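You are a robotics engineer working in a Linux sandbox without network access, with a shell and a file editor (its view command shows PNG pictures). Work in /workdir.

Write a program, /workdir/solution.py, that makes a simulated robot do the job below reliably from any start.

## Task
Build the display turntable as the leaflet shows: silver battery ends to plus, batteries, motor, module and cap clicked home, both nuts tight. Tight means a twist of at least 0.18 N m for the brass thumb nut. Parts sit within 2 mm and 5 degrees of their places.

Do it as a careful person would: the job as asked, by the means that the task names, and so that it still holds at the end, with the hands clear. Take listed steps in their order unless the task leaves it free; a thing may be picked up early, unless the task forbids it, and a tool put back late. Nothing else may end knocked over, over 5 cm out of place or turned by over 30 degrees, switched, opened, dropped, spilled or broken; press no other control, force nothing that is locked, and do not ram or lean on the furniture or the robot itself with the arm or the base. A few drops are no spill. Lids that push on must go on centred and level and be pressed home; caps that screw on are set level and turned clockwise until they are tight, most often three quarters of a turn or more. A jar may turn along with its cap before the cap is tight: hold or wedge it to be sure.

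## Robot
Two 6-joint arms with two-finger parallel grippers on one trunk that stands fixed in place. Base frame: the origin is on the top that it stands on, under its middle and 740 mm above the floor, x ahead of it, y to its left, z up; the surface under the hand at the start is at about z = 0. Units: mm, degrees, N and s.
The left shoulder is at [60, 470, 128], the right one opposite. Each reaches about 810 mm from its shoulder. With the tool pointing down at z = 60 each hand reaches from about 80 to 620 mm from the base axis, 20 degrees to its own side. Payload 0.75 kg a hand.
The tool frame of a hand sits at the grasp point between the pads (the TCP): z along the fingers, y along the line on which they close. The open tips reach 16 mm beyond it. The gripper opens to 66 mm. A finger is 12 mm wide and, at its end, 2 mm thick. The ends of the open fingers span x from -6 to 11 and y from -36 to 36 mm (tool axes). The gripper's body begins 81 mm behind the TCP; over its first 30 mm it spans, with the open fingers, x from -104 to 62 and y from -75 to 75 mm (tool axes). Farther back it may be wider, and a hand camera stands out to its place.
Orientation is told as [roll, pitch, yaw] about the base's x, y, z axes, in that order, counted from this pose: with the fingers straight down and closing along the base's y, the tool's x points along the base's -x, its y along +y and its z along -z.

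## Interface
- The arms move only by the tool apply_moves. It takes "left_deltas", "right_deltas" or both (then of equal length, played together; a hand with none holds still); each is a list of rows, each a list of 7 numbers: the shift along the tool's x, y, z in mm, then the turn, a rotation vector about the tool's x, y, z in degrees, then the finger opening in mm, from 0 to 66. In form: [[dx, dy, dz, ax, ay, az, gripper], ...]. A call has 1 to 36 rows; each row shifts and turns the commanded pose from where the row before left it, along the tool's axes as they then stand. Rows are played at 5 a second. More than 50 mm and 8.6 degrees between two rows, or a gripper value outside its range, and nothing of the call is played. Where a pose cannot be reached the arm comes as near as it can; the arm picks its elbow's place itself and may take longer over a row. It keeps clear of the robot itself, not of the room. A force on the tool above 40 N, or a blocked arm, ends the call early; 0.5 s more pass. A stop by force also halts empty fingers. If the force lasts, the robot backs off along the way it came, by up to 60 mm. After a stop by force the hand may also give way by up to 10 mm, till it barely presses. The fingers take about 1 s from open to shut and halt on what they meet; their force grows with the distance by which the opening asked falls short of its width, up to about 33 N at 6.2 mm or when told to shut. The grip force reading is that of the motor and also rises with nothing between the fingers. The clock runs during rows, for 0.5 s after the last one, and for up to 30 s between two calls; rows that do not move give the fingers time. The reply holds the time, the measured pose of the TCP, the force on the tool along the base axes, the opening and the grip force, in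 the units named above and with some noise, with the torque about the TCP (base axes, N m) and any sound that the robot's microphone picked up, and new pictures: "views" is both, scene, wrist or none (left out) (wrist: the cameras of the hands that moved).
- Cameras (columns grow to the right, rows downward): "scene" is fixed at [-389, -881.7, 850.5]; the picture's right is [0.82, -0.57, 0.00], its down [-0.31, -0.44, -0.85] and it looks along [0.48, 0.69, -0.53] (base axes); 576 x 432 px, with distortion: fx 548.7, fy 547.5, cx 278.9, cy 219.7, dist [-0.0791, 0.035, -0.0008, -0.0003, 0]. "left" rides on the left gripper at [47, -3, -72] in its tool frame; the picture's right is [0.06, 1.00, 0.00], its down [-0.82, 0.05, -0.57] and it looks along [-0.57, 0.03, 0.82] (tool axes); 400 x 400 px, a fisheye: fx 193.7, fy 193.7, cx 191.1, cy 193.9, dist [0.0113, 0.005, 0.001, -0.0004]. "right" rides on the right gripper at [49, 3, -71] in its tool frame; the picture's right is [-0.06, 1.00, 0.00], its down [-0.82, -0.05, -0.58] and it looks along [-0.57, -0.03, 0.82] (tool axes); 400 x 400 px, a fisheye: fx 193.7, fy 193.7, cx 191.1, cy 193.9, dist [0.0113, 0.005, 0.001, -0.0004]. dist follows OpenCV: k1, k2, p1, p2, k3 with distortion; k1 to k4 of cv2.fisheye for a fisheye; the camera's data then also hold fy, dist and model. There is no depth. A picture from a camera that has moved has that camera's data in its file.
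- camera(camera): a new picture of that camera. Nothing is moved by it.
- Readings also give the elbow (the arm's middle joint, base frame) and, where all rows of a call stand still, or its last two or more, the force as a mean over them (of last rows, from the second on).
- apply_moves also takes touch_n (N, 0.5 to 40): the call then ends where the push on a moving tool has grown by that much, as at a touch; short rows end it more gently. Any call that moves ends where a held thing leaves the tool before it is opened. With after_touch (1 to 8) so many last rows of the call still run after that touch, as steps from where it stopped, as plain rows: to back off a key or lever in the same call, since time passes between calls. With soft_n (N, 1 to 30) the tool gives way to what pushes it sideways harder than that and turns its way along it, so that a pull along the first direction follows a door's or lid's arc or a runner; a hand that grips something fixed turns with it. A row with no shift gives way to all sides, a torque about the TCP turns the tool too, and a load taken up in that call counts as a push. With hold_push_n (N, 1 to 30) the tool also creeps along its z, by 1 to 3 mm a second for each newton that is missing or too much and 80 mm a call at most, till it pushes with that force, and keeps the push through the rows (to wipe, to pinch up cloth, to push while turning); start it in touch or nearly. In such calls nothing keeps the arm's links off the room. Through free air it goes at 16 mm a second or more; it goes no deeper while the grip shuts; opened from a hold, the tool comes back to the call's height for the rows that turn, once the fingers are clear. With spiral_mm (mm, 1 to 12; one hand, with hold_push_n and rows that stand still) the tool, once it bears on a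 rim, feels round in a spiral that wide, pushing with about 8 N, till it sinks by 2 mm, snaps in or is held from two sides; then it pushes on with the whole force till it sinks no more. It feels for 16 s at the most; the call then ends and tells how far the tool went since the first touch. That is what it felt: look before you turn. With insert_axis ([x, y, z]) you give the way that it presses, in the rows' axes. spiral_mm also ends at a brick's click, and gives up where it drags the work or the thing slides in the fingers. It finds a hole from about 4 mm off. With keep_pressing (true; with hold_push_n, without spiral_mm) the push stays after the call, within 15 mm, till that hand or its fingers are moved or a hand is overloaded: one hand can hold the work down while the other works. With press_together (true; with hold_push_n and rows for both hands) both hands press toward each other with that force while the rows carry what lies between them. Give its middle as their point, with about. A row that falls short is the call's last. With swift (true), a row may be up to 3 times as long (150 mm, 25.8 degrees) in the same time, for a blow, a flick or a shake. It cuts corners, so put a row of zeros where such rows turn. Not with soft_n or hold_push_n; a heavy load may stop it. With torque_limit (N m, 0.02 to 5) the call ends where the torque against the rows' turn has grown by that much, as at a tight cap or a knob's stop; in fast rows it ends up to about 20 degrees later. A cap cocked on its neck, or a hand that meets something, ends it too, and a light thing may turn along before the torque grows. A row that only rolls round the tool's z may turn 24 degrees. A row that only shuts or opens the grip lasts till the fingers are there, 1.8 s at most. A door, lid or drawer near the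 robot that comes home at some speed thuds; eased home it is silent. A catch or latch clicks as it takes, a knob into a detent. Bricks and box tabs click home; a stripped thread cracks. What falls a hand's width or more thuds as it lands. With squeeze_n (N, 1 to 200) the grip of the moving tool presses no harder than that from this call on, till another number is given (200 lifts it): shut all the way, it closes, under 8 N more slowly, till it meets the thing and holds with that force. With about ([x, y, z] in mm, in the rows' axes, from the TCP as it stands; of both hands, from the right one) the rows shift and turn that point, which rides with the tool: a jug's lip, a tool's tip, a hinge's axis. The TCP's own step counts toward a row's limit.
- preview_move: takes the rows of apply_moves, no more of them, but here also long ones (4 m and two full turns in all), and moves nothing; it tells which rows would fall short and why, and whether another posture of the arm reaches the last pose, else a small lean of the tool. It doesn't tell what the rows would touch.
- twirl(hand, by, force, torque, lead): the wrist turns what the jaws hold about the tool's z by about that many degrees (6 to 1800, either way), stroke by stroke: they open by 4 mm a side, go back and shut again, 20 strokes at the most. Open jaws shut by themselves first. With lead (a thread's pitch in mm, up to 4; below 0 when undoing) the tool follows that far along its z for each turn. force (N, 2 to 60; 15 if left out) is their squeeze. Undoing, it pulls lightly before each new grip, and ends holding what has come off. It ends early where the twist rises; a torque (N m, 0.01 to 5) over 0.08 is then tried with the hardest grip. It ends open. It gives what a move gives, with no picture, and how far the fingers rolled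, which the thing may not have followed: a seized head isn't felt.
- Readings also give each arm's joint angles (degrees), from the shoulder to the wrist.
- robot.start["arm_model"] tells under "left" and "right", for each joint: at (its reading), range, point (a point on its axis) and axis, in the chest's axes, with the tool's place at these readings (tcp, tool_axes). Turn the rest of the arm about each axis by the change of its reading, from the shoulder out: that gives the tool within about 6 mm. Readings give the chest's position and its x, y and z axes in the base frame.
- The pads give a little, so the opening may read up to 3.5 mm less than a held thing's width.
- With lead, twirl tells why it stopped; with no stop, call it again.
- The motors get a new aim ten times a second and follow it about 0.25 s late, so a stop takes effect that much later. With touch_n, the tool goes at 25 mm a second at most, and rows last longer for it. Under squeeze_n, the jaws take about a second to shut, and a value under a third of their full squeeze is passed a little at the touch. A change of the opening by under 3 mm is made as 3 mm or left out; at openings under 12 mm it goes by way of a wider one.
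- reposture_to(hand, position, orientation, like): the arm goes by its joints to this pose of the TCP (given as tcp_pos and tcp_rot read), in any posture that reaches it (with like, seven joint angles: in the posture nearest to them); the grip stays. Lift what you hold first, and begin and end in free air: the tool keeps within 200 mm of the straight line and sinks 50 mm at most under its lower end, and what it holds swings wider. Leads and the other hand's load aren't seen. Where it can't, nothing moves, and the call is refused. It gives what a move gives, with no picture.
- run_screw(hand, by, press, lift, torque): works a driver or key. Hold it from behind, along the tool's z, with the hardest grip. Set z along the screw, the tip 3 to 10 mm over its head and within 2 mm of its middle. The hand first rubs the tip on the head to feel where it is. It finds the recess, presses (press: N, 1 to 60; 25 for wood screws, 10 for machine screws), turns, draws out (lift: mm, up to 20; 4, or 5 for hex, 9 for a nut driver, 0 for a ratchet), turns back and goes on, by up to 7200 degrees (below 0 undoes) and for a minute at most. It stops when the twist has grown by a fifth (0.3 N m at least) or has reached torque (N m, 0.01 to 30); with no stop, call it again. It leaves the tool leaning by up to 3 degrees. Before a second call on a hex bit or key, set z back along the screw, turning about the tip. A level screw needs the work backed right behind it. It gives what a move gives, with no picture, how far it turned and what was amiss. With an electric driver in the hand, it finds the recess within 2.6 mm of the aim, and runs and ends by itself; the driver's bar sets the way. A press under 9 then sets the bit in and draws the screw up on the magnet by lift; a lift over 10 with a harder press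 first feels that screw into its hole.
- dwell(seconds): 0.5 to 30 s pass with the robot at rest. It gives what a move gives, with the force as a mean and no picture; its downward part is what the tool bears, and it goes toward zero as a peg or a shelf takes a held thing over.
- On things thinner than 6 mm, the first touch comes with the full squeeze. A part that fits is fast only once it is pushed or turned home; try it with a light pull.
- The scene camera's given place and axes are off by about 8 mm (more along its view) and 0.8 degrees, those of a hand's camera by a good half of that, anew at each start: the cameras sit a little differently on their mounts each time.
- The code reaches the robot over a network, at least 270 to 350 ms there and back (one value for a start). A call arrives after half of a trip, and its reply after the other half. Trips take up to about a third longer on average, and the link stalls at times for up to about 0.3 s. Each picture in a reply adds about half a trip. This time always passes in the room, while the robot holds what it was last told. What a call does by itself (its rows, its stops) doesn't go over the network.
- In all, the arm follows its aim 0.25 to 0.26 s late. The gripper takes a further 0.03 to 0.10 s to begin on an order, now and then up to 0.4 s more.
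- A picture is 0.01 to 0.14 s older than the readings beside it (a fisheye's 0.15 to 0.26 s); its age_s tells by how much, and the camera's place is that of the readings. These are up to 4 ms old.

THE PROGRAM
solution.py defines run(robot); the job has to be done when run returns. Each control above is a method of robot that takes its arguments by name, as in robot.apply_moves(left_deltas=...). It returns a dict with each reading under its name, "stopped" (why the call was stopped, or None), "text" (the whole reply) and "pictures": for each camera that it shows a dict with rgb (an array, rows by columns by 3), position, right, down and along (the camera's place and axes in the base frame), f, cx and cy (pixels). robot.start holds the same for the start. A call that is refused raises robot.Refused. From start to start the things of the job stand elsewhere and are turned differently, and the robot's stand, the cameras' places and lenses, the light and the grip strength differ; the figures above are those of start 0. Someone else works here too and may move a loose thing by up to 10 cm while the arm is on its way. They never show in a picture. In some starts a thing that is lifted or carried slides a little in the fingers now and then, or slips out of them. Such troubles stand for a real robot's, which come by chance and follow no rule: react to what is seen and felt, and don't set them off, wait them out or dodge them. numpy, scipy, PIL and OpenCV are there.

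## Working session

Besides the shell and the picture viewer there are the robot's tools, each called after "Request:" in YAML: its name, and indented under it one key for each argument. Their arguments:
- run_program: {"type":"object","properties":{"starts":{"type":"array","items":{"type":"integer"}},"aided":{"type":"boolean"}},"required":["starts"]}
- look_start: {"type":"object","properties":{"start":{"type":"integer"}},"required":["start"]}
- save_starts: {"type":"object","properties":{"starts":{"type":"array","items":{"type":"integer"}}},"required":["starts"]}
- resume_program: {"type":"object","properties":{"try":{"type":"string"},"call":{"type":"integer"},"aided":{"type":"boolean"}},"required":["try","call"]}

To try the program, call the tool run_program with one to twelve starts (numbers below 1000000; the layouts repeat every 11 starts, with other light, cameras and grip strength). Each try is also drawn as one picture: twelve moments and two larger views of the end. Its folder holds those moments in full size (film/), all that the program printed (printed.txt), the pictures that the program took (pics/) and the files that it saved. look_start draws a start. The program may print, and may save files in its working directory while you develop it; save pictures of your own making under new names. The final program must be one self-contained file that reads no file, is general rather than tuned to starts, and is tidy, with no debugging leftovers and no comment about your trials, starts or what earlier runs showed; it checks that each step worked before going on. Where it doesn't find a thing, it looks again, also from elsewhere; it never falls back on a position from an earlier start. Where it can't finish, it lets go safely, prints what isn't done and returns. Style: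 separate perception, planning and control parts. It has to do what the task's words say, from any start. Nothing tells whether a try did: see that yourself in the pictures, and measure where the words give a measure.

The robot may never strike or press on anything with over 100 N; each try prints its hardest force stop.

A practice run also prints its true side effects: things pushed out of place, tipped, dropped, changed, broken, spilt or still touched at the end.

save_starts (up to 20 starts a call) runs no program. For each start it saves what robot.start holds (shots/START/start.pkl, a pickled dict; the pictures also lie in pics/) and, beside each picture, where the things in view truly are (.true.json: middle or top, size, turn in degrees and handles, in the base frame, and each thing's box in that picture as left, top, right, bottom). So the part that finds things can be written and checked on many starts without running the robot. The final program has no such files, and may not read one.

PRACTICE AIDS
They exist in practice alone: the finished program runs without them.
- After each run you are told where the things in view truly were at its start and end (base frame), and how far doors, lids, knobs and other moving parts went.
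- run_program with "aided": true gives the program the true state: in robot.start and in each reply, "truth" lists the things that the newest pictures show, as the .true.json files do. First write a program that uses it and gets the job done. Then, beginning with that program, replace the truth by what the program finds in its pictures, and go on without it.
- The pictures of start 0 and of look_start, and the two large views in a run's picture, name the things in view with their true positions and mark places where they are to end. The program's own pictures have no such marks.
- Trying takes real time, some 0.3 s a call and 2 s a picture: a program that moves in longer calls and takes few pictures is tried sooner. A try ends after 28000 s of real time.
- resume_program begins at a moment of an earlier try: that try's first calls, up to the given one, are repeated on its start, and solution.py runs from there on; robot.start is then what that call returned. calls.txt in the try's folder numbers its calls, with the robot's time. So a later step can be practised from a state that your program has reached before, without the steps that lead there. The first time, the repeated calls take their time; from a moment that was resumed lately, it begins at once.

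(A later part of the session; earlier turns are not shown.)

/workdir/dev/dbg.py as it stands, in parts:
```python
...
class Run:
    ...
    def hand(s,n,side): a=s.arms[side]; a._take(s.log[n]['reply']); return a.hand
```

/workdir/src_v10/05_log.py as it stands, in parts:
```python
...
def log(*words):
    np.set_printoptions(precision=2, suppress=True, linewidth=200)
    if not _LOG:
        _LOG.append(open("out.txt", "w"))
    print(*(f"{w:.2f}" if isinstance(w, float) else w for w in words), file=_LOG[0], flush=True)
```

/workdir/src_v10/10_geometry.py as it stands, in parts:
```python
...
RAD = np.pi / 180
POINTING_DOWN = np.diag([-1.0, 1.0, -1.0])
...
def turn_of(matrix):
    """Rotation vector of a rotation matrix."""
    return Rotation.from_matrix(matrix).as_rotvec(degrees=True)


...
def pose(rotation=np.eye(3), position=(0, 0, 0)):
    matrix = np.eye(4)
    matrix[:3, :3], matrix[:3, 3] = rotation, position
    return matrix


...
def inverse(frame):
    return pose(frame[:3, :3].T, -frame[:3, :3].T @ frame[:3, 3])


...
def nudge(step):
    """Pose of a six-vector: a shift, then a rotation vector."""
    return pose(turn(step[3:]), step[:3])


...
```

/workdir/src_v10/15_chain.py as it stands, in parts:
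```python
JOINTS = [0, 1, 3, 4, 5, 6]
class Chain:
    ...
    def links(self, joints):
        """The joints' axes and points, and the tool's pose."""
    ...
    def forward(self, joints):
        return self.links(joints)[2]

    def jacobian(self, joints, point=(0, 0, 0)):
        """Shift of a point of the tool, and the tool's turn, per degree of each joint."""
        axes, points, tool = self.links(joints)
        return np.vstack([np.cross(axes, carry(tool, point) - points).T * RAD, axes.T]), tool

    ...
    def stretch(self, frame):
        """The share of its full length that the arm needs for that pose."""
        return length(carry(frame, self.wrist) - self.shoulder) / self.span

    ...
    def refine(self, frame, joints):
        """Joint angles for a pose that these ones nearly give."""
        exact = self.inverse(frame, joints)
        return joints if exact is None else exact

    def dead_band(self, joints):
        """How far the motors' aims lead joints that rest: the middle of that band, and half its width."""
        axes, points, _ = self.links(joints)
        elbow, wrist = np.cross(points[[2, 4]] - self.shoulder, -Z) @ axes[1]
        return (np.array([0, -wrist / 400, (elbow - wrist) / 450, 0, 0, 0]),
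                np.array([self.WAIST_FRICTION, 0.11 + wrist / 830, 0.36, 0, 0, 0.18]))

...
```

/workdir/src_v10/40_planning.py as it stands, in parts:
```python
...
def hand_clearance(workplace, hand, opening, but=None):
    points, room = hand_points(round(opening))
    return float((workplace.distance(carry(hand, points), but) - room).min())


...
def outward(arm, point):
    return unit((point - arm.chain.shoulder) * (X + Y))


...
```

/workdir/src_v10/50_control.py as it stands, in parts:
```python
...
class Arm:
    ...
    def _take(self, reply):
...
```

```bash
cd /workdir/dev && cat > t101.py <<'EOF'
from dbg import *
R=Run('038_start43',170,212)
a=R.arms['left']
for n in range(174,211):
    h=R.hand(n,'left'); r=R.log[n]['reply']
    print(n,h[:3,3],round(a.chain.stretch(h),3),a.joints,a.force,a.width,[(t['centre'],t['tilt']) for t in (r.get('truth') or []) if 'motor' in t['name']])
EOF
python3 t101.py
```

```text
174 [306.57 152.71  66.41] 0.666 [ 52.68  11.34 107.41  -1.61  54.43   2.66] [-0.12  0.34 -4.63] 24.5 [([309.0, 153.0, 52.0], 0)]
175 [275.18 -52.13  92.91] 0.927 [69.51 40.18 55.06 -5.84 76.63 34.14] [ 1.28 -1.84  2.52] 24.5 [([279.0, -52.0, 78.0], 3)]
176 [273.96 -49.74  72.26] 0.92 [69.53 41.2  57.1  -5.85 74.76 34.45] [-2.   6.4  0.7] 24.5 [([278.0, -49.0, 57.0], 2)]
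177 [274.16 -50.23  70.26] 0.919 [69.55 41.34 57.24 -5.92 74.4  34.52] [-0.3  1.7  1.9] 24.1 [([278.0, -50.0, 55.0], 2)]
178 [274.36 -51.13  68.45] 0.919 [69.52 41.48 57.35 -5.82 73.95 34.49] [ 1.4 -2.1  3.2] 24.1 [([278.0, -51.0, 54.0], 2)]
179 [274.06 -51.62  66.25] 0.919 [69.57 41.67 57.42 -5.84 73.7  34.67] [ 1.  -2.5  3. ] 24.1 [([278.0, -51.0, 51.0], 2)]
180 [272.76 -50.69  62.06] 0.915 [69.65 41.58 58.39 -5.81 72.91 34.72] [ 1.8 -2.8  2.1] 24.1 [([277.0, -50.0, 47.0], 2)]
181 [272.76 -50.78  59.66] 0.914 [69.67 41.64 58.75 -5.88 72.41 34.81] [ 0.7 -2.7  2.3] 24.1 [([277.0, -50.0, 45.0], 2)]
182 [272.05 -49.06  55.48] 0.913 [69.66 41.86 59.11 -5.85 72.4  34.74] [-3.4  7.6  0.3] 24.5 [([276.0, -48.0, 41.0], 2)]
183 [271.86 -49.24  71.97] 0.921 [69.69 41.39 56.76 -5.78 75.47 34.87] [ 1.1  0.  -4.9] 24.1 [([276.0, -48.0, 57.0], 2)]
184 [273.17 -51.54  71.45] 0.92 [69.66 41.37 56.97 -5.85 74.47 34.79] [ 1.  -2.3  2.1] 24.1 [([277.0, -51.0, 57.0], 2)]
185 [272.66 -50.72  68.16] 0.918 [69.69 41.37 57.59 -5.88 73.99 34.78] [ 1.2 -1.1  0.8] 24.1 [([277.0, -50.0, 53.0], 2)]
186 [272.76 -51.21  66.46] 0.918 [69.72 41.5  57.7  -5.95 73.67 34.86] [ 1.1 -2.6  2.3] 24.1 [([277.0, -50.0, 52.0], 2)]
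187 [272.06 -49.69  60.88] 0.917 [69.73 41.93 57.93 -5.94 73.72 34.82] [-2.5  8.8 -0.3] 24.1 [([276.0, -49.0, 46.0], 2)]
188 [272.45 -50.19  56.99] 0.919 [69.71 42.57 57.49 -5.94 73.88 34.82] [-4.8 12.8 -1.8] 24.1 [([276.0, -49.0, 42.0], 2)]
189 [271.96 -49.36  74.58] 0.924 [69.68 41.63 55.79 -5.73 76.54 34.57] [-0.1  0.4 -5.1] 24.1 [([276.0, -48.0, 60.0], 1)]
190 [272.46 -48.73  68.98] 0.921 [69.7  41.67 56.82 -6.03 75.4  34.58] [-2.7  4.8 -0.6] 24.1 [([276.0, -48.0, 54.0], 2)]
191 [272.46 -48.92  66.08] 0.92 [69.69 41.91 56.94 -5.98 75.13 34.59] [-4.7 10.8 -0.1] 24.1 [([276.0, -48.0, 51.0], 2)]
192 [272.66 -49.92  64.38] 0.921 [69.69 42.11 56.92 -5.95 74.81 34.5 ] [-4.6  9.4  0.2] 24.1 [([277.0, -49.0, 49.0], 2)]
193 [273.06 -50.71  60.49] 0.921 [69.69 42.62 56.72 -5.98 74.63 34.54] [-4.6 12.1 -0.9] 24.1 [([277.0, -50.0, 46.0], 2)]
194 [273.16 -51.5   57.69] 0.921 [69.71 42.95 56.66 -5.99 74.36 34.59] [-4.2 10.1 -0.8] 24.1 [([277.0, -50.0, 43.0], 2)]
195 [273.35 -51.6   56.09] 0.922 [69.68 43.13 56.62 -5.93 74.3  34.55] [-3.6 11.   0. ] 24.1 [([277.0, -51.0, 41.0], 2)]
196 [273.86 -53.2   56.18] 0.921 [69.67 43.12 56.66 -5.91 73.78 34.55] [0.4 2.1 0.4] 24.1 [([278.0, -52.0, 41.0], 2)]
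197 [274.16 -54.    56.07] 0.922 [69.68 43.15 56.64 -5.95 73.54 34.57] [0.1 2.2 1.1] 24.1 [([278.0, -53.0, 41.0], 2)]
198 [274.46 -54.99  55.37] 0.921 [69.66 43.2  56.7  -5.88 73.14 34.45] [ 1.  -1.7  2.7] 24.1 [([278.0, -54.0, 40.0], 2)]
199 [274.46 -54.99  55.17] 0.921 [69.67 43.22 56.71 -5.9  73.13 34.56] [-0.1 -0.6  5.8] 24.5 [([278.0, -54.0, 40.0], 2)]
200 [274.66 -55.19  55.06] 0.921 [69.67 43.21 56.76 -5.94 73.   34.49] [-2.2  4.5  5.1] 24.5 [([279.0, -55.0, 40.0], 1)]
201 [274.76 -55.29  54.86] 0.921 [69.66 43.25 56.72 -5.94 72.99 34.48] [ 3.  -5.8 14.6] 24.5 [([279.0, -55.0, 40.0], 0)]
202 [274.26 -54.69  53.77] 0.922 [69.69 43.43 56.58 -5.94 73.32 34.51] [ 0.5  0.7 15.9] 24.5 [([278.0, -54.0, 40.0], 4)]
203 [274.16 -54.49  53.67] 0.921 [69.7  43.38 56.7  -5.94 73.26 34.52] [ 2.9 -5.9 17.8] 24.5 [([278.0, -54.0, 40.0], 5)]
204 [273.86 -53.88  52.97] 0.919 [69.69 43.12 57.32 -5.93 72.75 34.55] [ 3.5 -7.8 22.4] 24.8 [([278.0, -53.0, 39.0], 7)]
205 [272.95 -52.67  50.88] 0.917 [69.66 43.03 57.85 -5.7  72.52 34.68] [ 1.8 -3.3 25.3] 25.2 [([277.0, -52.0, 39.0], 13)]
206 [270.75 -50.04  44.52] 0.916 [69.76 43.43 58.28 -5.64 72.73 34.92] [-0.7  2.1  0.6] 24.1 [([274.0, -49.0, 37.0], 16)]
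207 [270.25 -49.95  45.42] 0.916 [69.78 43.39 58.18 -5.57 72.97 34.91] [-1.37  2.83  1.81] 24.1 [([273.0, -48.0, 38.0], 21)]
208 [270.15 -49.74  45.52] 0.916 [69.78 43.33 58.27 -5.58 72.93 34.91] [-2.67  6.76 -0.2 ] 40.9 [([173.0, -75.0, 23.0], 89)]
209 [269.86 -48.66  72.21] 0.927 [69.75 42.24 55.07 -5.39 77.63 34.32] [ 0.5  0.  -4.8] 40.9 [([47.0, -43.0, 13.0], 90)]
210 [270.56 -50.58  76.59] 0.928 [69.75 41.97 54.75 -5.39 77.49 34.28] [ 2.  -5.6 -2.6] 40.9 [([47.0, -43.0, 13.0], 90)]
```

```bash
cd /workdir/dev && cat > t101.py <<'EOF'
from dbg import *
R=Run('038_start43',170,212)
a=R.arms['left']
for n in range(176,200):
    h=R.hand(n,'left'); r=R.log[n]['reply']
    J=a.jacobian((0,0,0)); tau=(J[:3].T/RAD/1000)@a.force+J[3:].T@a.torque
    print(n,h[:3,3],a.force,a.torque,'tau',tau, r['left_grasp_force'])
w=R.w(3); h=R.hand(188,'left')
print(inverse(w.chassis)@h)
print(hand_clearance(w,h,24.5))
print(R.log[188]['reply']['text'][:1500])
EOF
python3 t101.py
```

```text
176 [273.96 -49.74  72.26] [-2.   6.4  0.7] [-0.02 -0.01 -0.04] tau [-0.29 -0.04  1.38 -0.07  1.29 -0.04] 32.3
177 [274.16 -50.23  70.26] [-0.3  1.7  1.9] [ 0.12  0.02 -0.07] tau [-0.14 -0.85 -0.07 -0.12  0.41 -0.08] 32.0
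178 [274.36 -51.13  68.45] [ 1.4 -2.1  3.2] [ 0.08  0.04 -0.1 ] tau [-0.18 -1.86 -1.54 -0.18 -0.48 -0.11] 31.6
179 [274.06 -51.62  66.25] [ 1.  -2.5  3. ] [ 0.06  0.06 -0.09] tau [ 0.1  -1.78 -1.54 -0.05 -0.54 -0.09] 31.9
180 [272.76 -50.69  62.06] [ 1.8 -2.8  2.1] [ 0.1   0.05 -0.12] tau [-0.22 -1.28 -1.37 -0.19 -0.59 -0.13] 32.0
181 [272.76 -50.78  59.66] [ 0.7 -2.7  2.3] [0.06 0.05 0.  ] tau [ 0.21 -1.41 -1.36  0.03 -0.53 -0.  ] 32.4
182 [272.05 -49.06  55.48] [-3.4  7.6  0.3] [-0.09  0.06 -0.01] tau [0.16 0.37 1.97 0.21 1.57 0.01] 32.0
183 [271.86 -49.24  71.97] [ 1.1  0.  -4.9] [-0.08 -0.05  0.06] tau [-0.63  2.63  1.37 -0.12 -0.06  0.07] 32.2
184 [273.17 -51.54  71.45] [ 1.  -2.3  2.1] [0.07 0.09 0.11] tau [-0.14 -1.23 -1.18  0.   -0.44  0.11] 31.3
185 [272.66 -50.72  68.16] [ 1.2 -1.1  0.8] [0.06 0.06 0.04] tau [-0.43 -0.46 -0.53 -0.12 -0.22  0.04] 32.3
186 [272.76 -51.21  66.46] [ 1.1 -2.6  2.3] [0.04 0.1  0.05] tau [-0.07 -1.4  -1.36  0.01 -0.54  0.05] 31.9
187 [272.06 -49.69  60.88] [-2.5  8.8 -0.3] [-0.1   0.   -0.06] tau [-0.51  0.69  2.29 -0.07  1.72 -0.05] 32.0
188 [272.45 -50.19  56.99] [-4.8 12.8 -1.8] [-0.04  0.06  0.04] tau [-0.26  1.97  3.99  0.17  2.74  0.05] 31.8
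189 [271.96 -49.36  74.58] [-0.1  0.4 -5.1] [-0.03 -0.07  0.12] tau [-0.15  2.83  1.66  0.05  0.14  0.12] 31.8
190 [272.46 -48.73  68.98] [-2.7  4.8 -0.6] [ 0.05 -0.02  0.  ] tau [ 0.38  0.7   1.55  0.16  1.13 -0.01] 31.7
191 [272.46 -48.92  66.08] [-4.7 10.8 -0.1] [ 0.13 -0.01  0.02] tau [0.13 0.9  3.04 0.11 2.46 0.  ] 31.9
192 [272.66 -49.92  64.38] [-4.6  9.4  0.2] [ 0.11 -0.02  0.01] tau [ 0.38  0.65  2.6   0.18  2.16 -0.  ] 32.0
193 [273.06 -50.71  60.49] [-4.6 12.1 -0.9] [ 0.09 -0.03 -0.01] tau [-0.17  1.46  3.57  0.02  2.66 -0.02] 32.2
194 [273.16 -51.5   57.69] [-4.2 10.1 -0.8] [ 0.1   0.02 -0.03] tau [ 0.07  1.32  3.08  0.11  2.28 -0.04] 31.7
195 [273.35 -51.6   56.09] [-3.6 11.   0. ] [ 0.1   0.   -0.08] tau [-0.39  0.93  2.99 -0.1   2.39 -0.09] 32.3
196 [273.86 -53.2   56.18] [0.4 2.1 0.4] [ 0.04  0.02 -0.09] tau [-0.57 -0.05  0.38 -0.22  0.4  -0.09] 32.1
197 [274.16 -54.    56.07] [0.1 2.2 1.1] [ 0.08  0.   -0.03] tau [-0.49 -0.4   0.23 -0.21  0.46 -0.04] 32.1
198 [274.46 -54.99  55.37] [ 1.  -1.7  2.7] [ 0.15  0.07 -0.04] tau [-0.12 -1.51 -1.18 -0.12 -0.28 -0.05] 32.1
199 [274.46 -54.99  55.17] [-0.1 -0.6  5.8] [ 0.12  0.13 -0.08] tau [ 0.26 -3.17 -1.82  0.01 -0.09 -0.08] 31.9
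[[ -0.86   0.5    0.12 -37.38]
 [  0.5    0.86  -0.06  -9.16]
 [ -0.14   0.01  -0.99  57.01]
 [  0.     0.     0.     1.  ]]
11.54114177497417
time_s: 461.6
left_tcp_pos: [274.1, -51.6, 58.7]
left_tcp_rot: [1.4, -8.3, -36.3]
left_force: [-4.8, 12.8, -1.8]
left_torque: [-0.04, 0.06, 0.04]
left_gripper_width: 24.1
left_grasp_force: 31.8
left_joint angles: [69.7, 42.5, 0.0, 57.5, -5.9, 73.9, 34.8]
left_elbow: [146.0, 238.9, 309.0]
right_tcp_pos: [347.5, -442.3, 222.9]
right_tcp_rot: [-2.0, -2.5, 4.7]
right_force: [-0.7, -0.7, -0.4]
right_torque: [0.01, 0.02, 0.02]
right_gripper_width: 66.1
right_grasp_force: 0.0
right_joint angles: [7.0, -14.8, 0.0, 106.9, -2.1, 85.6, 2.4]
right_elbow: [41.0, -471.9, 432.9]
left joints allow a turn about the tool's z of: [210.0, -140.0]
chest position: [0.1, 0.0, 128.1]
chest axes: [[1.0, 0.0, 0.0], [0.0, 1.0, 0.0], [0.0, 0.0, 1.0]]
```

```bash
cd /workdir/dev && cat > lateral.py <<'EOF'
import re,glob,sys,numpy as np
for f in sorted(glob.glob(f'/workdir/runs/{sys.argv[1]}*/out.txt')):
    step=None;phase='';ep=[];n=0
    for l in open(f):
        if l.startswith('STEP'): step=l.split()[1:3]
        if l.startswith('PLAN'): phase='pick '+l.split()[-5] if False else 'pick'; side='left' if ' left ' in l else 'right'
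        if 'closed' in l: phase='held'
        if 'seated' in l: phase='after'
        if 'glide' in l:
            v=[np.array(x.split(),float) for x in re.findall(r'\[([^\]]*)\]',l)];n+=1
            if np.hypot(*v[2][:2])>6.5: ep.append((step[0]+step[1],side[0],phase,round(v[0][2]),v[2].round().astype(int).tolist()))
    print(f.split('/')[-2],n,len(ep))
    last=None
    for e in ep:
        if e[:3]!=last: print('   ',*e[:3],end=' ' ) if last is None else print('\n   ',*e[:3],end=' ')
        print(e[3],e[4],end='; '); last=e[:3]
    print()
EOF
python3 lateral.py 038 | cut -c1-230
```

```text
038_start33 504 54
    6blue r held 31 [7, 15, 1]; 31 [5, 9, 2]; 28 [7, 12, 2]; 29 [4, 6, 1]; 23 [6, 13, 1]; 19 [3, 6, 2]; 15 [4, 8, 4]; 15 [4, 9, 7]; 30 [6, 10, 1]; 28 [7, 15, 1]; 27 [6, 12, 2]; 27 [4, 7, 1]; 27 [6, 9, 2]; 23 [5, 8, 2]; 22 [3, 6, 2
    7red l pick 9 [-2, 7, 2]; 
    10nut l after 4 [4, -6, 2]; 12 [4, -6, 2]; 
    15cap r held 2 [-4, -8, 6]; 
    15cap r pick 1 [-1, -7, 1]; -2 [-3, -8, 1]; 
    15cap r held 3 [-3, -8, 0]; 
038_start34 509 39
    2module l held 17 [-7, 6, -1]; 15 [-7, 7, -1]; 
    4white r pick 0 [-7, -1, 1]; 
    4white r held 20 [4, 7, 2]; 14 [4, 8, 4]; 14 [4, 6, 7]; 18 [3, 6, 2]; 14 [4, 7, 8]; 22 [4, 7, 2]; 28 [4, 6, 1]; 24 [4, 7, 2]; 22 [3, 6, 2]; 19 [3, 6, 2]; 17 [4, 6, 2]; 14 [4, 7, 4]; 14 [4, 6, 6]; 33 [3, 7, 2]; 31 [3, 6, 2]; 27
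    10nut l after 16 [9, -12, 1]; 12 [12, -14, 2]; 9 [12, -15, 2]; 6 [11, -14, 2]; 5 [11, -14, 2]; 2 [12, -14, 2]; 14 [11, -14, 2]; 14 [10, -14, 2]; 12 [10, -13, 3]; 7 [13, -15, 2]; 4 [12, -15, 2]; 4 [5, -8, 0]; 0 [10, -12, 1]; 
    14platter r pick 6 [-6, -4, 1]; 
038_start35 441 77
    1battery l held 19 [-6, 10, -1]; 17 [-6, 10, 0]; 14 [-5, 10, -1]; 12 [-6, 10, -1]; 10 [-4, 7, 0]; 
    4white r held 25 [-4, -8, -1]; 23 [-5, -7, -1]; 19 [-5, -9, -1]; 18 [-6, -8, -1]; 
    6blue r held 23 [-5, -6, 1]; 19 [-5, -9, -2]; 17 [-4, -6, 0]; 27 [-7, -9, -1]; 24 [-5, -9, -1]; 
    7red r held 35 [4, 7, 2]; 33 [4, 8, 3]; 27 [6, 9, 2]; 25 [5, 10, 2]; 23 [5, 8, 2]; 21 [5, 6, 2]; 19 [4, 7, 1]; 15 [5, 8, 1]; 14 [5, 10, 7]; 7 [4, 6, 2]; 4 [4, 8, 2]; 3 [4, 7, 2]; 1 [4, 6, 2]; 0 [5, 8, 6]; 0 [5, 8, 7]; 
    8top l held 60 [4, -6, 0]; 52 [4, -7, 2]; 48 [5, -8, 2]; 44 [4, -8, 1]; 44 [4, -8, 2]; 40 [5, -9, 0]; 40 [4, -6, 1]; 36 [4, -7, 1]; 34 [3, -6, 0]; 0 [4, -7, 10]; 
    10nut r after 16 [9, 10, 2]; 15 [8, 9, 1]; 10 [10, 10, 1]; 7 [9, 10, 2]; 5 [8, 10, 2]; 4 [9, 10, 0]; 1 [8, 9, 0]; 14 [6, 6, 2]; 10 [7, 6, 2]; 7 [5, 8, 1]; 2 [6, 6, 1]; 1 [6, 7, 1]; 
    13ball l held 11 [-6, 12, -2]; 11 [-3, 7, 0]; 
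    14platter r pick 2 [-5, -4, 1]; 1 [-5, -4, 2]; -1 [-6, -4, 2]; 
    14platter r held 39 [8, 14, 2]; 37 [9, 14, 2]; 34 [9, 14, 2]; 30 [9, 14, 1]; 28 [9, 14, 2]; 26 [7, 12, 0]; 26 [7, 13, 1]; 22 [8, 13, 1]; 22 [6, 9, 1]; 17 [6, 12, 1]; 15 [6, 12, 1]; 11 [7, 14, 0]; 10 [8, 12, 1]; 8 [7, 13, 1]; 6
038_start36 280 43
    8top l held 59 [7, -14, 2]; 53 [10, -18, 2]; 51 [8, -16, 2]; 47 [8, -17, 2]; 46 [8, -17, 2]; 42 [8, -18, 1]; 40 [7, -14, 0]; 38 [8, -16, 1]; 34 [8, -16, 1]; 33 [8, -16, 0]; 31 [7, -16, 0]; 28 [7, -14, 1]; 25 [8, -17, 1]; 22 [7
    10nut r pick 16 [4, 15, 1]; 12 [6, 16, 1]; 7 [4, 14, -1]; 7 [5, 10, -1]; 7 [4, 9, 0]; 1 [6, 17, -1]; 1 [5, 10, -1]; 1 [4, 11, 1]; 2 [3, 10, 0]; -2 [6, 12, 0]; 
038_start37 387 73
    4white r held 23 [-6, -12, -2]; 21 [-5, -10, -1]; 20 [-4, -8, 0]; -1 [3, 8, 11]; 
    6blue r held 25 [5, 8, 2]; 18 [4, 6, 1]; 9 [5, 7, 2]; 8 [4, 6, 3]; 7 [3, 7, 3]; -1 [4, 6, 8]; 
    7red r held 30 [6, 11, 2]; 27 [5, 10, 2]; 24 [6, 10, 0]; 23 [6, 11, 1]; 20 [6, 11, 2]; 17 [6, 13, 1]; 0 [3, 6, 9]; 
    10nut l held 25 [5, -8, 2]; 23 [5, -4, 0]; 20 [4, -5, 2]; 17 [4, -6, 1]; 
    10nut l after 16 [6, 8, 2]; 10 [8, 13, 1]; 9 [8, 14, 2]; 9 [8, 10, 2]; 5 [8, 12, 3]; 4 [5, 8, 0]; 3 [7, 10, 2]; 1 [7, 11, 2]; 15 [8, 15, 2]; 13 [10, 12, 3]; 10 [9, 14, 2]; 7 [10, 13, 1]; 7 [7, 11, 1]; 6 [6, 9, 2]; 1 [8, 11, 2]
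    14platter r held 42 [5, 10, 1]; 35 [9, 15, 2]; 34 [8, 14, 2]; 33 [5, 12, 1]; 31 [6, 14, 2]; 28 [6, 14, 1]; 25 [6, 14, 1]; 23 [6, 13, 2]; 21 [6, 14, 2]; 20 [6, 12, 1]; 18 [6, 13, 2]; 14 [6, 14, 2]; 11 [7, 14, 1]; 11 [6, 11, 1];
    15cap r held 25 [7, 14, 3]; 21 [6, 11, 2]; 21 [6, 10, 2]; 18 [6, 13, 3]; 17 [6, 12, 3]; 14 [5, 12, 2]; 12 [6, 12, 2]; 9 [7, 13, 3]; 9 [7, 13, 3]; 8 [7, 12, 4]; 8 [6, 12, 5]; 8 [5, 11, 6]; 
038_start38 418 90
    0battery l held 15 [-3, 6, 0]; 13 [-3, 6, 1]; 11 [-3, 6, 1]; 
    1battery l held 18 [-3, 6, 0]; 13 [-2, 6, 0]; 
    2module l held 18 [4, -6, 2]; 10 [5, -5, 1]; 6 [5, -7, 6]; 5 [4, -7, 8]; 5 [5, -7, 7]; 
    3motor l held 21 [-3, 6, 1]; 
    7red r held 27 [8, 13, 2]; 26 [7, 11, 2]; 20 [8, 15, 1]; 19 [6, 10, 1]; 19 [4, 7, 0]; 19 [6, 9, 2]; 16 [8, 12, 1]; 14 [8, 12, 2]; 14 [7, 12, 4]; 13 [6, 8, 2]; 11 [5, 7, 2]; 10 [5, 9, 2]; 8 [5, 8, 2]; 7 [4, 7, 1]; 5 [4, 7, 2]; 
    8top l held 57 [8, -12, 2]; 56 [7, -10, 0]; 55 [5, -8, 1]; 49 [5, -10, 0]; 46 [7, -11, 0]; 44 [7, -10, 1]; 41 [8, -12, 1]; 40 [7, -12, 0]; 38 [5, -10, 1]; 37 [5, -9, 1]; 36 [6, -9, 0]; 31 [5, -7, 0]; 31 [4, -6, 1]; 29 [5, -8, 
    10nut r held 9 [-5, -5, -1]; 
    10nut r after 15 [9, 12, 2]; 13 [10, 11, 2]; 10 [8, 9, 0]; 7 [10, 11, 1]; 6 [8, 10, 1]; 5 [8, 8, 1]; 4 [7, 10, 2]; 1 [6, 6, 1]; 16 [10, 10, 1]; 14 [7, 10, 1]; 11 [9, 10, 1]; 11 [8, 9, 1]; 7 [9, 10, 1]; 6 [8, 10, 2]; 4 [9, 9, 2
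    14platter r held 47 [4, 7, 2]; 43 [5, 8, 3]; 40 [5, 8, 1]; 38 [4, 6, 2]; 36 [5, 6, 1]; 33 [4, 6, 2]; 31 [4, 6, 3]; 27 [3, 6, 2]; 23 [4, 7, 2]; 
    15cap r held 25 [5, 8, 2]; 23 [5, 8, 3]; 21 [6, 8, 2]; 19 [5, 8, 3]; 18 [6, 8, 3]; 16 [5, 8, 3]; 14 [5, 7, 2]; 12 [4, 7, 3]; 10 [5, 7, 3]; 9 [5, 6, 2]; 8 [4, 7, 3]; 7 [6, 10, 6]; 7 [6, 10, 6]; 
038_start39 371 34
    2module l held 5 [-6, 8, 3]; 
    8top l held 57 [7, -13, 2]; 54 [7, -14, 2]; 53 [8, -14, 1]; 50 [7, -13, 2]; 44 [8, -17, 1]; 44 [5, -10, -2]; 41 [8, -15, 2]; 41 [8, -13, 1]; 37 [5, -11, 0]; 34 [9, -16, 1]; 31 [8, -14, 0]; 30 [7, -14, 0]; 28 [7, -13, 1]; 22 [8
    11ball r pick 5 [-2, -7, 0]; 2 [-1, -7, 1]; 
038_start40 473 64
    4white r held 28 [-3, -8, 0]; 24 [-3, -9, 0]; 19 [-5, -11, -1]; 18 [-5, -9, 0]; 15 [3, 8, 7]; 15 [3, 6, 8]; 
    5yellow r held 33 [4, 8, 1]; 33 [5, 10, 2]; 32 [8, 14, 1]; 30 [7, 14, 1]; 28 [8, 14, 1]; 25 [8, 13, 2]; 22 [8, 13, 1]; 21 [6, 12, 1]; 21 [6, 11, 2]; 18 [6, 12, 2]; 16 [6, 10, 2]; 14 [5, 10, 2]; 12 [6, 12, 1]; 11 [6, 9, 1]; 10 
    6blue l held -2 [4, -5, 9]; 
    10nut l pick 11 [-3, 8, 1]; 6 [-5, 10, 0]; 5 [-4, 9, 0]; 2 [-5, 9, 1]; 1 [-3, 6, 1]; 
    10nut l held 28 [7, -6, 1]; 28 [6, -8, 2]; 23 [7, -10, 2]; 20 [7, -8, 2]; 18 [7, -9, 2]; 16 [7, -9, 1]; 12 [7, -8, 2]; 11 [6, -9, 1]; 9 [6, -8, 2]; 7 [7, -8, 1]; 5 [5, -6, 0]; 5 [8, -10, 4]; 5 [10, -10, 5]; 5 [7, -9, 6]; 
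    10nut l after 14 [12, -15, 3]; 11 [11, -15, 3]; 11 [12, -14, 2]; 8 [6, -7, 0]; 5 [11, -14, 2]; 1 [12, -15, 1]; 22 [6, -6, 2]; 18 [4, -5, 2]; 12 [9, -10, 3]; 6 [10, -14, 2]; 5 [4, -6, 1]; 5 [9, -11, 2]; 2 [8, -12, 3]; -3 [12, -
    14platter r held 3 [-1, -13, 0]; 2 [-2, -11, 0]; 1 [-1, -8, 0]; 1 [-1, -7, 2]; 
038_start41 443 43
    4white r held 33 [6, 12, 2]; 33 [5, 12, 2]; 27 [7, 14, 0]; 26 [6, 12, 1]; 22 [6, 14, 0]; 21 [7, 12, 0]; 20 [5, 12, 2]; 19 [5, 10, 2]; 16 [6, 12, 2]; 15 [4, 11, 1]; 14 [6, 13, 4]; 14 [6, 11, 5]; 12 [3, 7, 2]; 8 [4, 8, 2]; 
    10nut l held 24 [8, -10, 2]; 22 [8, -10, 2]; 20 [7, -8, 0]; 16 [10, -10, 1]; 15 [5, -7, 1]; 13 [7, -8, 1]; 12 [6, -6, 2]; 12 [6, -6, 2]; 9 [5, -6, 3]; 8 [6, -8, 6]; 25 [4, -6, 2]; 18 [4, -6, 2]; 13 [5, -6, 2]; 
    10nut l after 15 [7, -10, 2]; 8 [12, -15, 2]; 7 [11, -13, 3]; 5 [6, -10, 1]; 2 [10, -15, 2]; 15 [12, -13, 3]; 12 [12, -14, 2]; 9 [12, -15, 2]; 7 [10, -13, 1]; 4 [11, -13, 2]; 2 [11, -13, 2]; 2 [10, -12, 2]; 1 [10, -12, 2]; 
    14platter l pick 5 [-5, 10, 0]; 2 [-4, 10, 1]; -1 [-5, 10, 1]; 
038_start42 456 42
    4white r held 29 [7, 15, 1]; 27 [7, 15, 0]; 27 [5, 10, 0]; 26 [6, 11, 1]; 24 [6, 12, 1]; 22 [5, 10, 0]; 21 [5, 10, 1]; 19 [5, 9, 2]; 15 [5, 10, 1]; 14 [4, 10, 0]; 14 [6, 9, 1]; 13 [6, 10, 3]; 11 [5, 10, 2]; 10 [4, 8, 2]; 10 [4
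    6blue l pick 1 [2, -6, 6]; 0 [2, -7, 8]; 
    10nut l after 19 [8, -8, 1]; 14 [10, -12, 3]; 9 [5, -6, -1]; 7 [13, -14, 2]; 5 [12, -12, 2]; 1 [9, -9, 1]; 14 [11, -13, 1]; 10 [13, -14, 2]; 10 [9, -11, 2]; 6 [13, -15, 1]; 4 [13, -14, 2]; 2 [10, -11, 0]; 2 [8, -9, 1]; -1 [14,
    13ball l held 1 [5, -7, 10]; 
    14platter r pick 9 [-4, -5, -1]; 5 [-6, -6, 0]; 3 [-6, -6, 0]; 
    14platter r held 9 [0, -7, 0]; 7 [-1, -9, 0]; 5 [-1, -7, 0]; 4 [-1, -8, -1]; 
    14platter l held 0 [5, -5, 10]; 
038_start43 406 70
    1battery l held 21 [-6, 12, -1]; 18 [-4, 12, -1]; 16 [-5, 12, -1]; 14 [-5, 11, -2]; 
    3motor l held 8 [-3, 8, 0]; 14 [-2, 9, 0]; 10 [-5, 13, -2]; 19 [-5, 11, 0]; 17 [-5, 9, 0]; 13 [-5, 12, -1]; 11 [-4, 10, -1]; 9 [-4, 11, 0]; 
    4white r held 29 [-4, -6, -1]; 25 [-3, -7, -1]; 23 [-4, -7, 0]; 
    7red r held -1 [2, 7, 7]; 
    8top l held 56 [9, -15, 2]; 55 [4, -8, 0]; 52 [6, -10, 2]; 43 [8, -16, 2]; 39 [8, -17, 1]; 36 [9, -16, 1]; 34 [8, -17, 1]; 34 [7, -16, 1]; 31 [6, -15, 1]; 30 [6, -13, 0]; 25 [9, -15, 0]; 23 [8, -15, 1]; 22 [7, -15, 1]; 19 [8, 
    9nut r held 27 [6, 12, 2]; 25 [4, 10, 1]; 24 [4, 9, 1]; 21 [3, 12, 2]; 21 [4, 14, 4]; 21 [4, 13, 6]; 21 [4, 12, 8]; 26 [6, 15, 3]; 26 [4, 11, 1]; 21 [6, 15, 2]; 21 [2, 8, 2]; 20 [4, 11, 1]; 17 [4, 10, 2]; 14 [4, 11, 1]; 13 [4,
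    10nut l held 5 [-1, 7, 1]; 3 [-2, 10, 0]; 
    10nut r pick 4 [0, -8, 1]; 1 [-1, -8, 0]; 0 [0, -7, 1]; 
```

```bash
cd /workdir/dev && cat > leads.py <<'EOF'
from dbg import *
import sys
def trace(run,side,lo,hi):
    """yields n, aim, joints, force, arm ; aim is integrated from the last reposture"""
    R=Run(run,0,hi); a=R.arms[side]; ch=a.chain; cmd=None; aim=None
    for n in sorted(R.log):
        e=R.log[n]
        if not n or 'left_tcp_pos' not in e['reply']: continue
        A=e['args']
        if e['name']=='reposture_to' and A['hand']==side:
            cmd=ch.base@pose(Rotation.from_euler('xyz',A['orientation'],degrees=True).as_matrix()@POINTING_DOWN,A['position']); aim=np.array(A['like'])[JOINTS]
        elif e['name']=='apply_moves' and side+'_deltas' in A and cmd is not None:
            for r in A[side+'_deltas']:
                cmd=cmd@nudge(np.array(r[:6])); aim=ch.refine(cmd,aim)
            if e['reply']['stopped']: cmd=None
        else: continue
        if n>=lo and cmd is not None:
            a._take(e['reply']); yield n,aim,a,A.get(side+'_deltas',[])
if __name__=='__main__':
    last=None
    for n,aim,a,rows in trace(sys.argv[1],sys.argv[2],int(sys.argv[3]),int(sys.argv[4])):
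        ax,pts,_=a.chain.links(a.joints); Jw=np.cross(ax[:3],pts[4]-pts[:3])/1000
        print(n,'lead',aim-a.joints,'tau',Jw@a.force,'daim',(aim-last)[[1,2,4]] if last is not None else '',len(rows),np.array(rows[0][:6]) if rows else ''); last=aim
EOF
python3 leads.py 038_start43 left 175 200
```

```text
175 lead [  0.18  43.06 -87.84  -0.83  43.69  -4.52] tau [-0.3  -1.   -0.81] daim  19 [  0.     0.7  -14.1   -0.15   0.91  -0.35]
176 lead [  0.16  44.49 -91.31  -0.81  45.68  -4.95] tau [-0.2  -1.34  0.08] daim [ 2.44 -1.43  0.11] 4 [ 6.   -1.   16.7  -0.55  0.94  0.27]
177 lead [  0.31  44.63 -91.49  -0.75  45.81  -4.83] tau [-0.17 -1.26 -0.49] daim [ 0.29 -0.04 -0.23] 2 [ 0.8 -1.7  2.4  0.   0.  -0. ]
178 lead [  0.41  44.85 -91.81  -0.86  46.11  -4.71] tau [-0.31 -1.39 -1.06] daim [ 0.35 -0.21 -0.14] 2 [ 0.6 -0.7  2.4  0.   0.  -0. ]
179 lead [  0.42  45.13 -92.36  -0.85  46.36  -4.84] tau [-0.03 -1.25 -1.02] daim [ 0.48 -0.47 -0.  ] 2 [ 1.  -0.3  2.4  0.   0.  -0. ]
180 lead [  0.38  45.72 -93.86  -0.89  47.19  -4.86] tau [-0.38 -0.7  -0.79] daim [ 0.5  -0.54  0.03] 2 [ 1.  -0.   2.4  0.   0.  -0. ]
181 lead [  0.03  46.04 -94.46  -0.75  47.53  -5.22] tau [ 0.15 -0.88 -0.83] daim [ 0.37 -0.24 -0.16] 2 [-1.3  2.4  2.8  0.   0.   0. ]
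182 lead [  0.05  46.1  -94.96  -0.78  47.4   -5.13] tau [ 0.29 -1.21  0.39] daim [ 0.28 -0.14 -0.15] 2 [ 0.2 -0.2  2.1  0.   0.  -0. ]
183 lead [ -0.03  41.8  -90.27  -0.69  44.85  -5.34] tau [-0.56  2.7   1.44] daim [-4.78  2.35  0.52] 4 [ -5.8   -1.1  -22.8    1.16  -1.5   -0.12]
184 lead [  0.03  44.23 -90.97  -0.81  45.84  -5.26] tau [-0.07 -0.78 -0.73] daim [ 2.41 -0.5  -0.01] 4 [ 1.7  -0.2  14.2  -0.64  0.7   0.21]
185 lead [  0.01  44.69 -92.06  -0.78  46.33  -5.25] tau [-0.4  -0.23 -0.3 ] daim [ 0.47 -0.47 -0.  ] 2 [ 0.7  0.1  2.4  0.   0.  -0. ]
186 lead [ -0.    44.92 -92.36  -0.7   46.49  -5.29] tau [-0.07 -0.85 -0.82] daim [ 0.35 -0.2  -0.15] 2 [ 0.3 -0.3  2.5  0.   0.  -0. ]
187 lead [ -0.    44.9  -92.92  -0.71  46.35  -5.23] tau [-0.38 -1.04  0.56] daim [ 0.41 -0.32 -0.09] 2 [ 0.5 -0.1  2.5  0.   0.  -0. ]
188 lead [ -0.25  44.48 -92.4   -0.64  45.86  -5.42] tau [ 0.03 -0.78  1.25] daim [ 0.23  0.08 -0.33] 2 [-1.6  1.6  2.8  0.   0.   0. ]
189 lead [  0.03  40.61 -87.58  -0.88  43.56  -4.89] tau [-0.02  2.7   1.53] daim [-4.81  3.12  0.36] 4 [ -4.2   -3.2  -20.     0.76  -1.11  -0.21]
190 lead [ -0.01  43.9  -90.81  -0.63  44.9   -5.05] tau [ 0.47 -0.44  0.42] daim [ 3.33 -2.2   0.21] 4 [ 2.7   0.9   7.6   0.07 -0.16  0.28]
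191 lead [ -0.04  43.87 -90.79  -0.65  44.84  -5.05] tau [ 0.36 -1.56  0.57] daim [ 0.2   0.13 -0.34] 2 [-0.6 -0.2  2.6  0.   0.  -0. ]
192 lead [ -0.04  43.9  -90.67  -0.66  44.84  -4.92] tau [ 0.57 -1.52  0.43] daim [ 0.23  0.1  -0.32] 2 [-0.3 -0.5  2.6  0.   0.  -0. ]
193 lead [ -0.02  43.6  -90.36  -0.6   44.69  -4.9 ] tau [ 0.06 -1.22  0.9 ] daim [ 0.22  0.11 -0.33] 2 [-0.2 -0.7  2.6  0.   0.  -0. ]
194 lead [ -0.05  43.58 -90.4   -0.58  44.75  -4.93] tau [ 0.24 -0.97  0.78] daim [ 0.3  -0.09 -0.21] 2 [-0.  -0.2  2.5  0.   0.  -0. ]
195 lead [  0.01  43.7  -90.58  -0.64  44.72  -4.86] tau [-0.24 -1.47  0.59] daim [ 0.31 -0.22 -0.09] 2 [ 0.4 -0.2  2.   0.   0.  -0. ]
196 lead [ -0.    44.04 -90.87  -0.65  45.18  -4.86] tau [-0.6  -0.45 -0.02] daim [ 0.33 -0.26 -0.07] 2 [ 0.3  0.1  2.   0.   0.  -0. ]
197 lead [  0.    44.33 -91.09  -0.61  45.33  -4.86] tau [-0.47 -0.86 -0.22] daim [ 0.32 -0.24 -0.08] 2 [ 0.4 -0.1  2.   0.   0.  -0. ]
198 lead [  0.03  44.6  -91.39  -0.67  45.65  -4.72] tau [-0.19 -1.22 -0.9 ] daim [ 0.32 -0.24 -0.08] 2 [ 0.4 -0.1  2.   0.   0.  -0. ]
199 lead [  0.04  44.9  -91.63  -0.66  45.58  -4.81] tau [ 0.16 -3.09 -1.74] daim [ 0.32 -0.23 -0.09] 2 [ 0.4 -0.1  2.   0.   0.  -0. ]
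200 lead [  0.04  45.03 -91.26  -0.48  46.15  -4.63] tau [ 0.27 -3.4  -1.25] daim [0.12 0.42 0.44] 2 [ 2.3   0.5   3.   -0.41  0.88  0.02]
```

```bash
cd /workdir/dev && sed -i "s/a._take(e\['reply'\]); yield n,aim/a._take(e['reply']); aim=ch.refine(cmd,a.joints); yield n,aim/" leads.py && python3 leads.py 038_start43 left 175 200
```

```text
175 lead [ 0.18 -0.48  0.14 -0.09 -0.5   0.29] tau [-0.3  -1.   -0.81] daim  19 [  0.     0.7  -14.1   -0.15   0.91  -0.35]
176 lead [ 0.16 -0.48 -0.47 -0.1   0.04  0.  ] tau [-0.2  -1.34  0.08] daim [ 1.02  1.43 -1.33] 4 [ 6.   -1.   16.7  -0.55  0.94  0.27]
177 lead [ 0.31 -0.37 -0.56 -0.06  0.13  0.14] tau [-0.17 -1.26 -0.49] daim [ 0.25  0.04 -0.27] 2 [ 0.8 -1.7  2.4  0.   0.  -0. ]
178 lead [ 0.41 -0.36 -0.46 -0.19  0.23  0.29] tau [-0.31 -1.39 -1.06] daim [ 0.15  0.21 -0.35] 2 [ 0.6 -0.7  2.4  0.   0.  -0. ]
179 lead [ 0.42 -0.54 -0.07 -0.18  0.01  0.21] tau [-0.03 -1.25 -1.02] daim [ 0.01  0.47 -0.47] 2 [ 1.  -0.3  2.4  0.   0.  -0. ]
180 lead [ 0.38 -0.48 -0.5  -0.24  0.29  0.26] tau [-0.38 -0.7  -0.79] daim [-0.03  0.54 -0.5 ] 2 [ 1.  -0.   2.4  0.   0.  -0. ]
181 lead [ 0.03 -0.41 -0.62 -0.13  0.39 -0.12] tau [ 0.15 -0.88 -0.83] daim [ 0.14  0.24 -0.41] 2 [-1.3  2.4  2.8  0.   0.   0. ]
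182 lead [ 0.05 -0.48 -0.85 -0.18  0.11 -0.01] tau [ 0.29 -1.21  0.39] daim [ 0.15  0.14 -0.28] 2 [ 0.2 -0.2  2.1  0.   0.  -0. ]
183 lead [-0.03 -2.46 -0.85  0.01 -0.09 -0.6 ] tau [-0.56  2.7   1.44] daim [-2.46 -2.35  2.87] 4 [ -5.8   -1.1  -22.8    1.16  -1.5   -0.12]
184 lead [ 0.03 -0.53 -0.55 -0.11  0.41 -0.33] tau [-0.07 -0.78 -0.73] daim [ 1.91  0.5  -0.5 ] 4 [ 1.7  -0.2  14.2  -0.64  0.7   0.21]
185 lead [ 0.01 -0.52 -0.7  -0.08  0.43 -0.27] tau [-0.4  -0.23 -0.3 ] daim [ 0.01  0.47 -0.47] 2 [ 0.7  0.1  2.4  0.   0.  -0. ]
186 lead [-0.   -0.49 -0.61 -0.03  0.39 -0.29] tau [-0.07 -0.85 -0.82] daim [ 0.16  0.2  -0.35] 2 [ 0.3 -0.3  2.5  0.   0.  -0. ]
187 lead [-0.   -0.83 -0.53 -0.05 -0.06 -0.2 ] tau [-0.38 -1.04  0.56] daim [ 0.09  0.32 -0.41] 2 [ 0.5 -0.1  2.5  0.   0.  -0. ]
188 lead [-0.25 -1.16 -0.17 -0.02 -0.48 -0.44] tau [ 0.03 -0.78  1.25] daim [ 0.31 -0.08 -0.25] 2 [-1.6  1.6  2.8  0.   0.   0. ]
189 lead [ 0.03 -1.95 -1.59 -0.13  0.36 -0.24] tau [-0.02  2.7   1.53] daim [-1.72 -3.12  3.5 ] 4 [ -4.2   -3.2  -20.     0.76  -1.11  -0.21]
190 lead [-0.01 -0.83 -0.42  0.08 -0.5  -0.12] tau [ 0.47 -0.44  0.42] daim [ 1.16  2.2  -2.  ] 4 [ 2.7   0.9   7.6   0.07 -0.16  0.28]
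191 lead [-0.04 -0.73 -0.67  0.03 -0.43 -0.16] tau [ 0.36 -1.56  0.57] daim [ 0.34 -0.13 -0.2 ] 2 [-0.6 -0.2  2.6  0.   0.  -0. ]
192 lead [-0.04 -0.61 -0.74 -0.01 -0.34 -0.05] tau [ 0.57 -1.52  0.43] daim [ 0.32 -0.1  -0.22] 2 [-0.3 -0.5  2.6  0.   0.  -0. ]
193 lead [-0.02 -0.8  -0.66  0.02 -0.37 -0.04] tau [ 0.06 -1.22  0.9 ] daim [ 0.33 -0.11 -0.21] 2 [-0.2 -0.7  2.6  0.   0.  -0. ]
194 lead [-0.05 -0.91 -0.51  0.02 -0.41 -0.06] tau [ 0.24 -0.97  0.78] daim [ 0.21  0.09 -0.3 ] 2 [-0.  -0.2  2.5  0.   0.  -0. ]
195 lead [ 0.01 -1.   -0.25 -0.05 -0.65  0.03] tau [-0.24 -1.47  0.59] daim [ 0.09  0.22 -0.31] 2 [ 0.4 -0.2  2.   0.   0.  -0. ]
196 lead [-0.   -0.92 -0.03 -0.08 -0.46  0.05] tau [-0.6  -0.45 -0.02] daim [ 0.07  0.26 -0.33] 2 [ 0.3  0.1  2.   0.   0.  -0. ]
197 lead [ 0.   -0.87  0.23 -0.05 -0.55  0.07] tau [-0.47 -0.86 -0.22] daim [ 0.08  0.24 -0.32] 2 [ 0.4 -0.1  2.   0.   0.  -0. ]
198 lead [ 0.03 -0.83  0.4  -0.13 -0.47  0.24] tau [-0.19 -1.22 -0.9 ] daim [ 0.09  0.24 -0.32] 2 [ 0.4 -0.1  2.   0.   0.  -0. ]
199 lead [ 0.04 -0.76  0.63 -0.13 -0.77  0.18] tau [ 0.16 -3.09 -1.74] daim [ 0.09  0.23 -0.32] 2 [ 0.4 -0.1  2.   0.   0.  -0. ]
200 lead [ 0.04 -0.22  0.16  0.09  0.21  0.2 ] tau [ 0.27 -3.4  -1.25] daim [ 0.53 -0.42  0.85] 2 [ 2.3   0.5   3.   -0.41  0.88  0.02]
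```

```bash
cd /workdir/dev && cat > t102.py <<'EOF'
from leads import *
for n,aim,a,rows in trace(sys.argv[1],sys.argv[2],int(sys.argv[3]),int(sys.argv[4])):
    ax,pts,_=a.chain.links(a.joints); Jw=np.cross(ax[:3],pts[4]-pts[:3])/1000; tau=Jw@a.force
    sag,fr=a.chain.dead_band(a.joints)
    true=a.joints+sag-np.r_[tau,0,0,0]/a.STIFFNESS
    C,T=a.chain.forward(aim),a.chain.forward(true); o=outward(a,C[:3,3]); s=np.cross(Z,o)
    d=T[:3,3]-C[:3,3]; r=turn_of(T[:3,:3]@C[:3,:3].T); h=a.chain.forward(a.joints)[:3,3]
    print(n,'cmd r,z %.1f %.1f'%((C[:3,3]-a.chain.shoulder)@o,C[2,3]),'is %.1f %.1f'%((h-a.chain.shoulder)@o,h[2]),'IKerr',np.array([d@o,d[2],r@s]),'dq',(true-aim)[[1,2,4]],'true aim',true[[1,2,4]],'tau',tau[1:],'rot' if len(rows) and np.abs(np.array(rows)[:,3:6]).max()>0 else '')
EOF
python3 t102.py 038_start43 left 175 199
```

```text
175 cmd r,z 568.0 98.9 is 566.5 94.7 IKerr [ 0.78  9.41 -0.69] dq [-0.64 -0.59  0.5 ] true aim [39.07 54.61 76.63] tau [-1.   -0.81] rot
176 cmd r,z 566.1 81.3 is 563.9 74.0 IKerr [ 1.41  6.81 -0.81] dq [-0.57 -0.21 -0.04] true aim [40.16 56.42 74.76] tau [-1.34  0.08] rot
177 cmd r,z 566.7 78.8 is 564.4 72.0 IKerr [ 0.86  6.65 -0.77] dq [-0.69  0.03 -0.13] true aim [40.28 56.7  74.4 ] tau [-1.26 -0.49] 
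178 cmd r,z 566.9 76.3 is 565.3 70.2 IKerr [ 0.97  6.22 -0.78] dq [-0.67  0.08 -0.23] true aim [40.44 56.96 73.95] tau [-1.39 -1.06] 
179 cmd r,z 566.6 73.8 is 565.7 68.0 IKerr [ 1.78  6.94 -0.82] dq [-0.52 -0.32 -0.01] true aim [40.6  57.03 73.7 ] tau [-1.25 -1.02] 
180 cmd r,z 566.1 71.3 is 564.4 63.8 IKerr [ 1.43  6.79 -0.92] dq [-0.71  0.05 -0.29] true aim [40.39 57.94 72.91] tau [-0.7  -0.79] 
181 cmd r,z 566.3 68.8 is 564.5 61.4 IKerr [ 1.27  6.44 -0.95] dq [-0.74  0.18 -0.39] true aim [40.5  58.31 72.41] tau [-0.88 -0.83] 
182 cmd r,z 566.5 66.7 is 562.6 57.2 IKerr [ 0.58  5.33 -0.61] dq [-0.59  0.09 -0.11] true aim [40.79 58.36 72.4 ] tau [-1.21  0.39] 
183 cmd r,z 568.1 102.8 is 562.6 73.7 IKerr [ 0.19 -3.82  0.33] dq [ 0.49 -0.19  0.09] true aim [39.42 55.73 75.47] tau [2.7  1.44] rot
184 cmd r,z 566.6 81.3 is 565.3 73.2 IKerr [ 1.58  6.1  -1.  ] dq [-0.65  0.08 -0.41] true aim [40.2  56.5  74.47] tau [-0.78 -0.73] rot
185 cmd r,z 566.3 78.9 is 564.3 69.9 IKerr [ 1.58  7.12 -1.1 ] dq [-0.77  0.12 -0.43] true aim [40.08 57.01 73.99] tau [-0.23 -0.3 ] 
186 cmd r,z 566.5 76.3 is 564.8 68.2 IKerr [ 1.22  5.77 -0.91] dq [-0.66  0.17 -0.39] true aim [40.34 57.25 73.67] tau [-0.85 -0.82] 
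187 cmd r,z 566.5 73.8 is 563.2 62.6 IKerr [ 1.17  4.29 -0.51] dq [-0.28 -0.28  0.06] true aim [40.82 57.13 73.72] tau [-1.04  0.56] 
188 cmd r,z 567.4 71.3 is 563.8 58.7 IKerr [ 1.77  4.52 -0.39] dq [-0.01 -0.82  0.48] true aim [41.39 56.51 73.88] tau [-0.78  1.25] 
189 cmd r,z 569.1 104.4 is 562.8 76.3 IKerr [-0.76 -2.65  0.12] dq [-0.02  0.53 -0.36] true aim [39.66 54.73 76.54] tau [2.7  1.53] rot
190 cmd r,z 566.6 81.4 is 562.4 70.7 IKerr [ 0.01  5.92 -0.28] dq [-0.42 -0.35  0.5 ] true aim [40.42 56.05 75.4 ] tau [-0.44  0.42] rot
191 cmd r,z 567.6 79.0 is 562.6 67.8 IKerr [-0.73  3.18  0.02] dq [-0.26 -0.13  0.43] true aim [40.91 56.13 75.13] tau [-1.56  0.57] 
192 cmd r,z 568.5 76.4 is 563.6 66.1 IKerr [-0.71  3.91 -0.09] dq [-0.4  -0.03  0.34] true aim [41.1  56.15 74.81] tau [-1.52  0.43] 
193 cmd r,z 569.4 73.9 is 564.5 62.2 IKerr [-0.06  3.96 -0.15] dq [-0.28 -0.23  0.37] true aim [41.54 55.83 74.63] tau [-1.22  0.9 ] 
194 cmd r,z 569.8 71.4 is 565.3 59.4 IKerr [ 0.26  4.04 -0.18] dq [-0.23 -0.35  0.41] true aim [41.81 55.8  74.36] tau [-0.97  0.78] 
195 cmd r,z 569.9 69.4 is 565.4 57.8 IKerr [0.1  3.06 0.07] dq [-0.02 -0.56  0.65] true aim [42.11 55.81 74.3 ] tau [-1.47  0.59] 
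196 cmd r,z 569.9 67.4 is 567.1 57.9 IKerr [ 1.34  6.66 -0.5 ] dq [-0.34 -0.62  0.46] true aim [41.87 56.01 73.78] tau [-0.45 -0.02] 
197 cmd r,z 569.9 65.3 is 568.0 57.8 IKerr [ 1.9   7.4  -0.58] dq [-0.3  -0.83  0.55] true aim [41.99 56.04 73.54] tau [-0.86 -0.22] 
198 cmd r,z 569.9 63.3 is 569.0 57.1 IKerr [ 2.15  6.93 -0.59] dq [-0.25 -0.82  0.47] true aim [42.12 56.28 73.14] tau [-1.22 -0.9 ] 
199 cmd r,z 569.9 61.3 is 569.0 56.9 IKerr [0.77 3.26 0.06] dq [ 0.1  -0.83  0.77] true aim [42.57 56.51 73.13] tau [-3.09 -1.74] 
```

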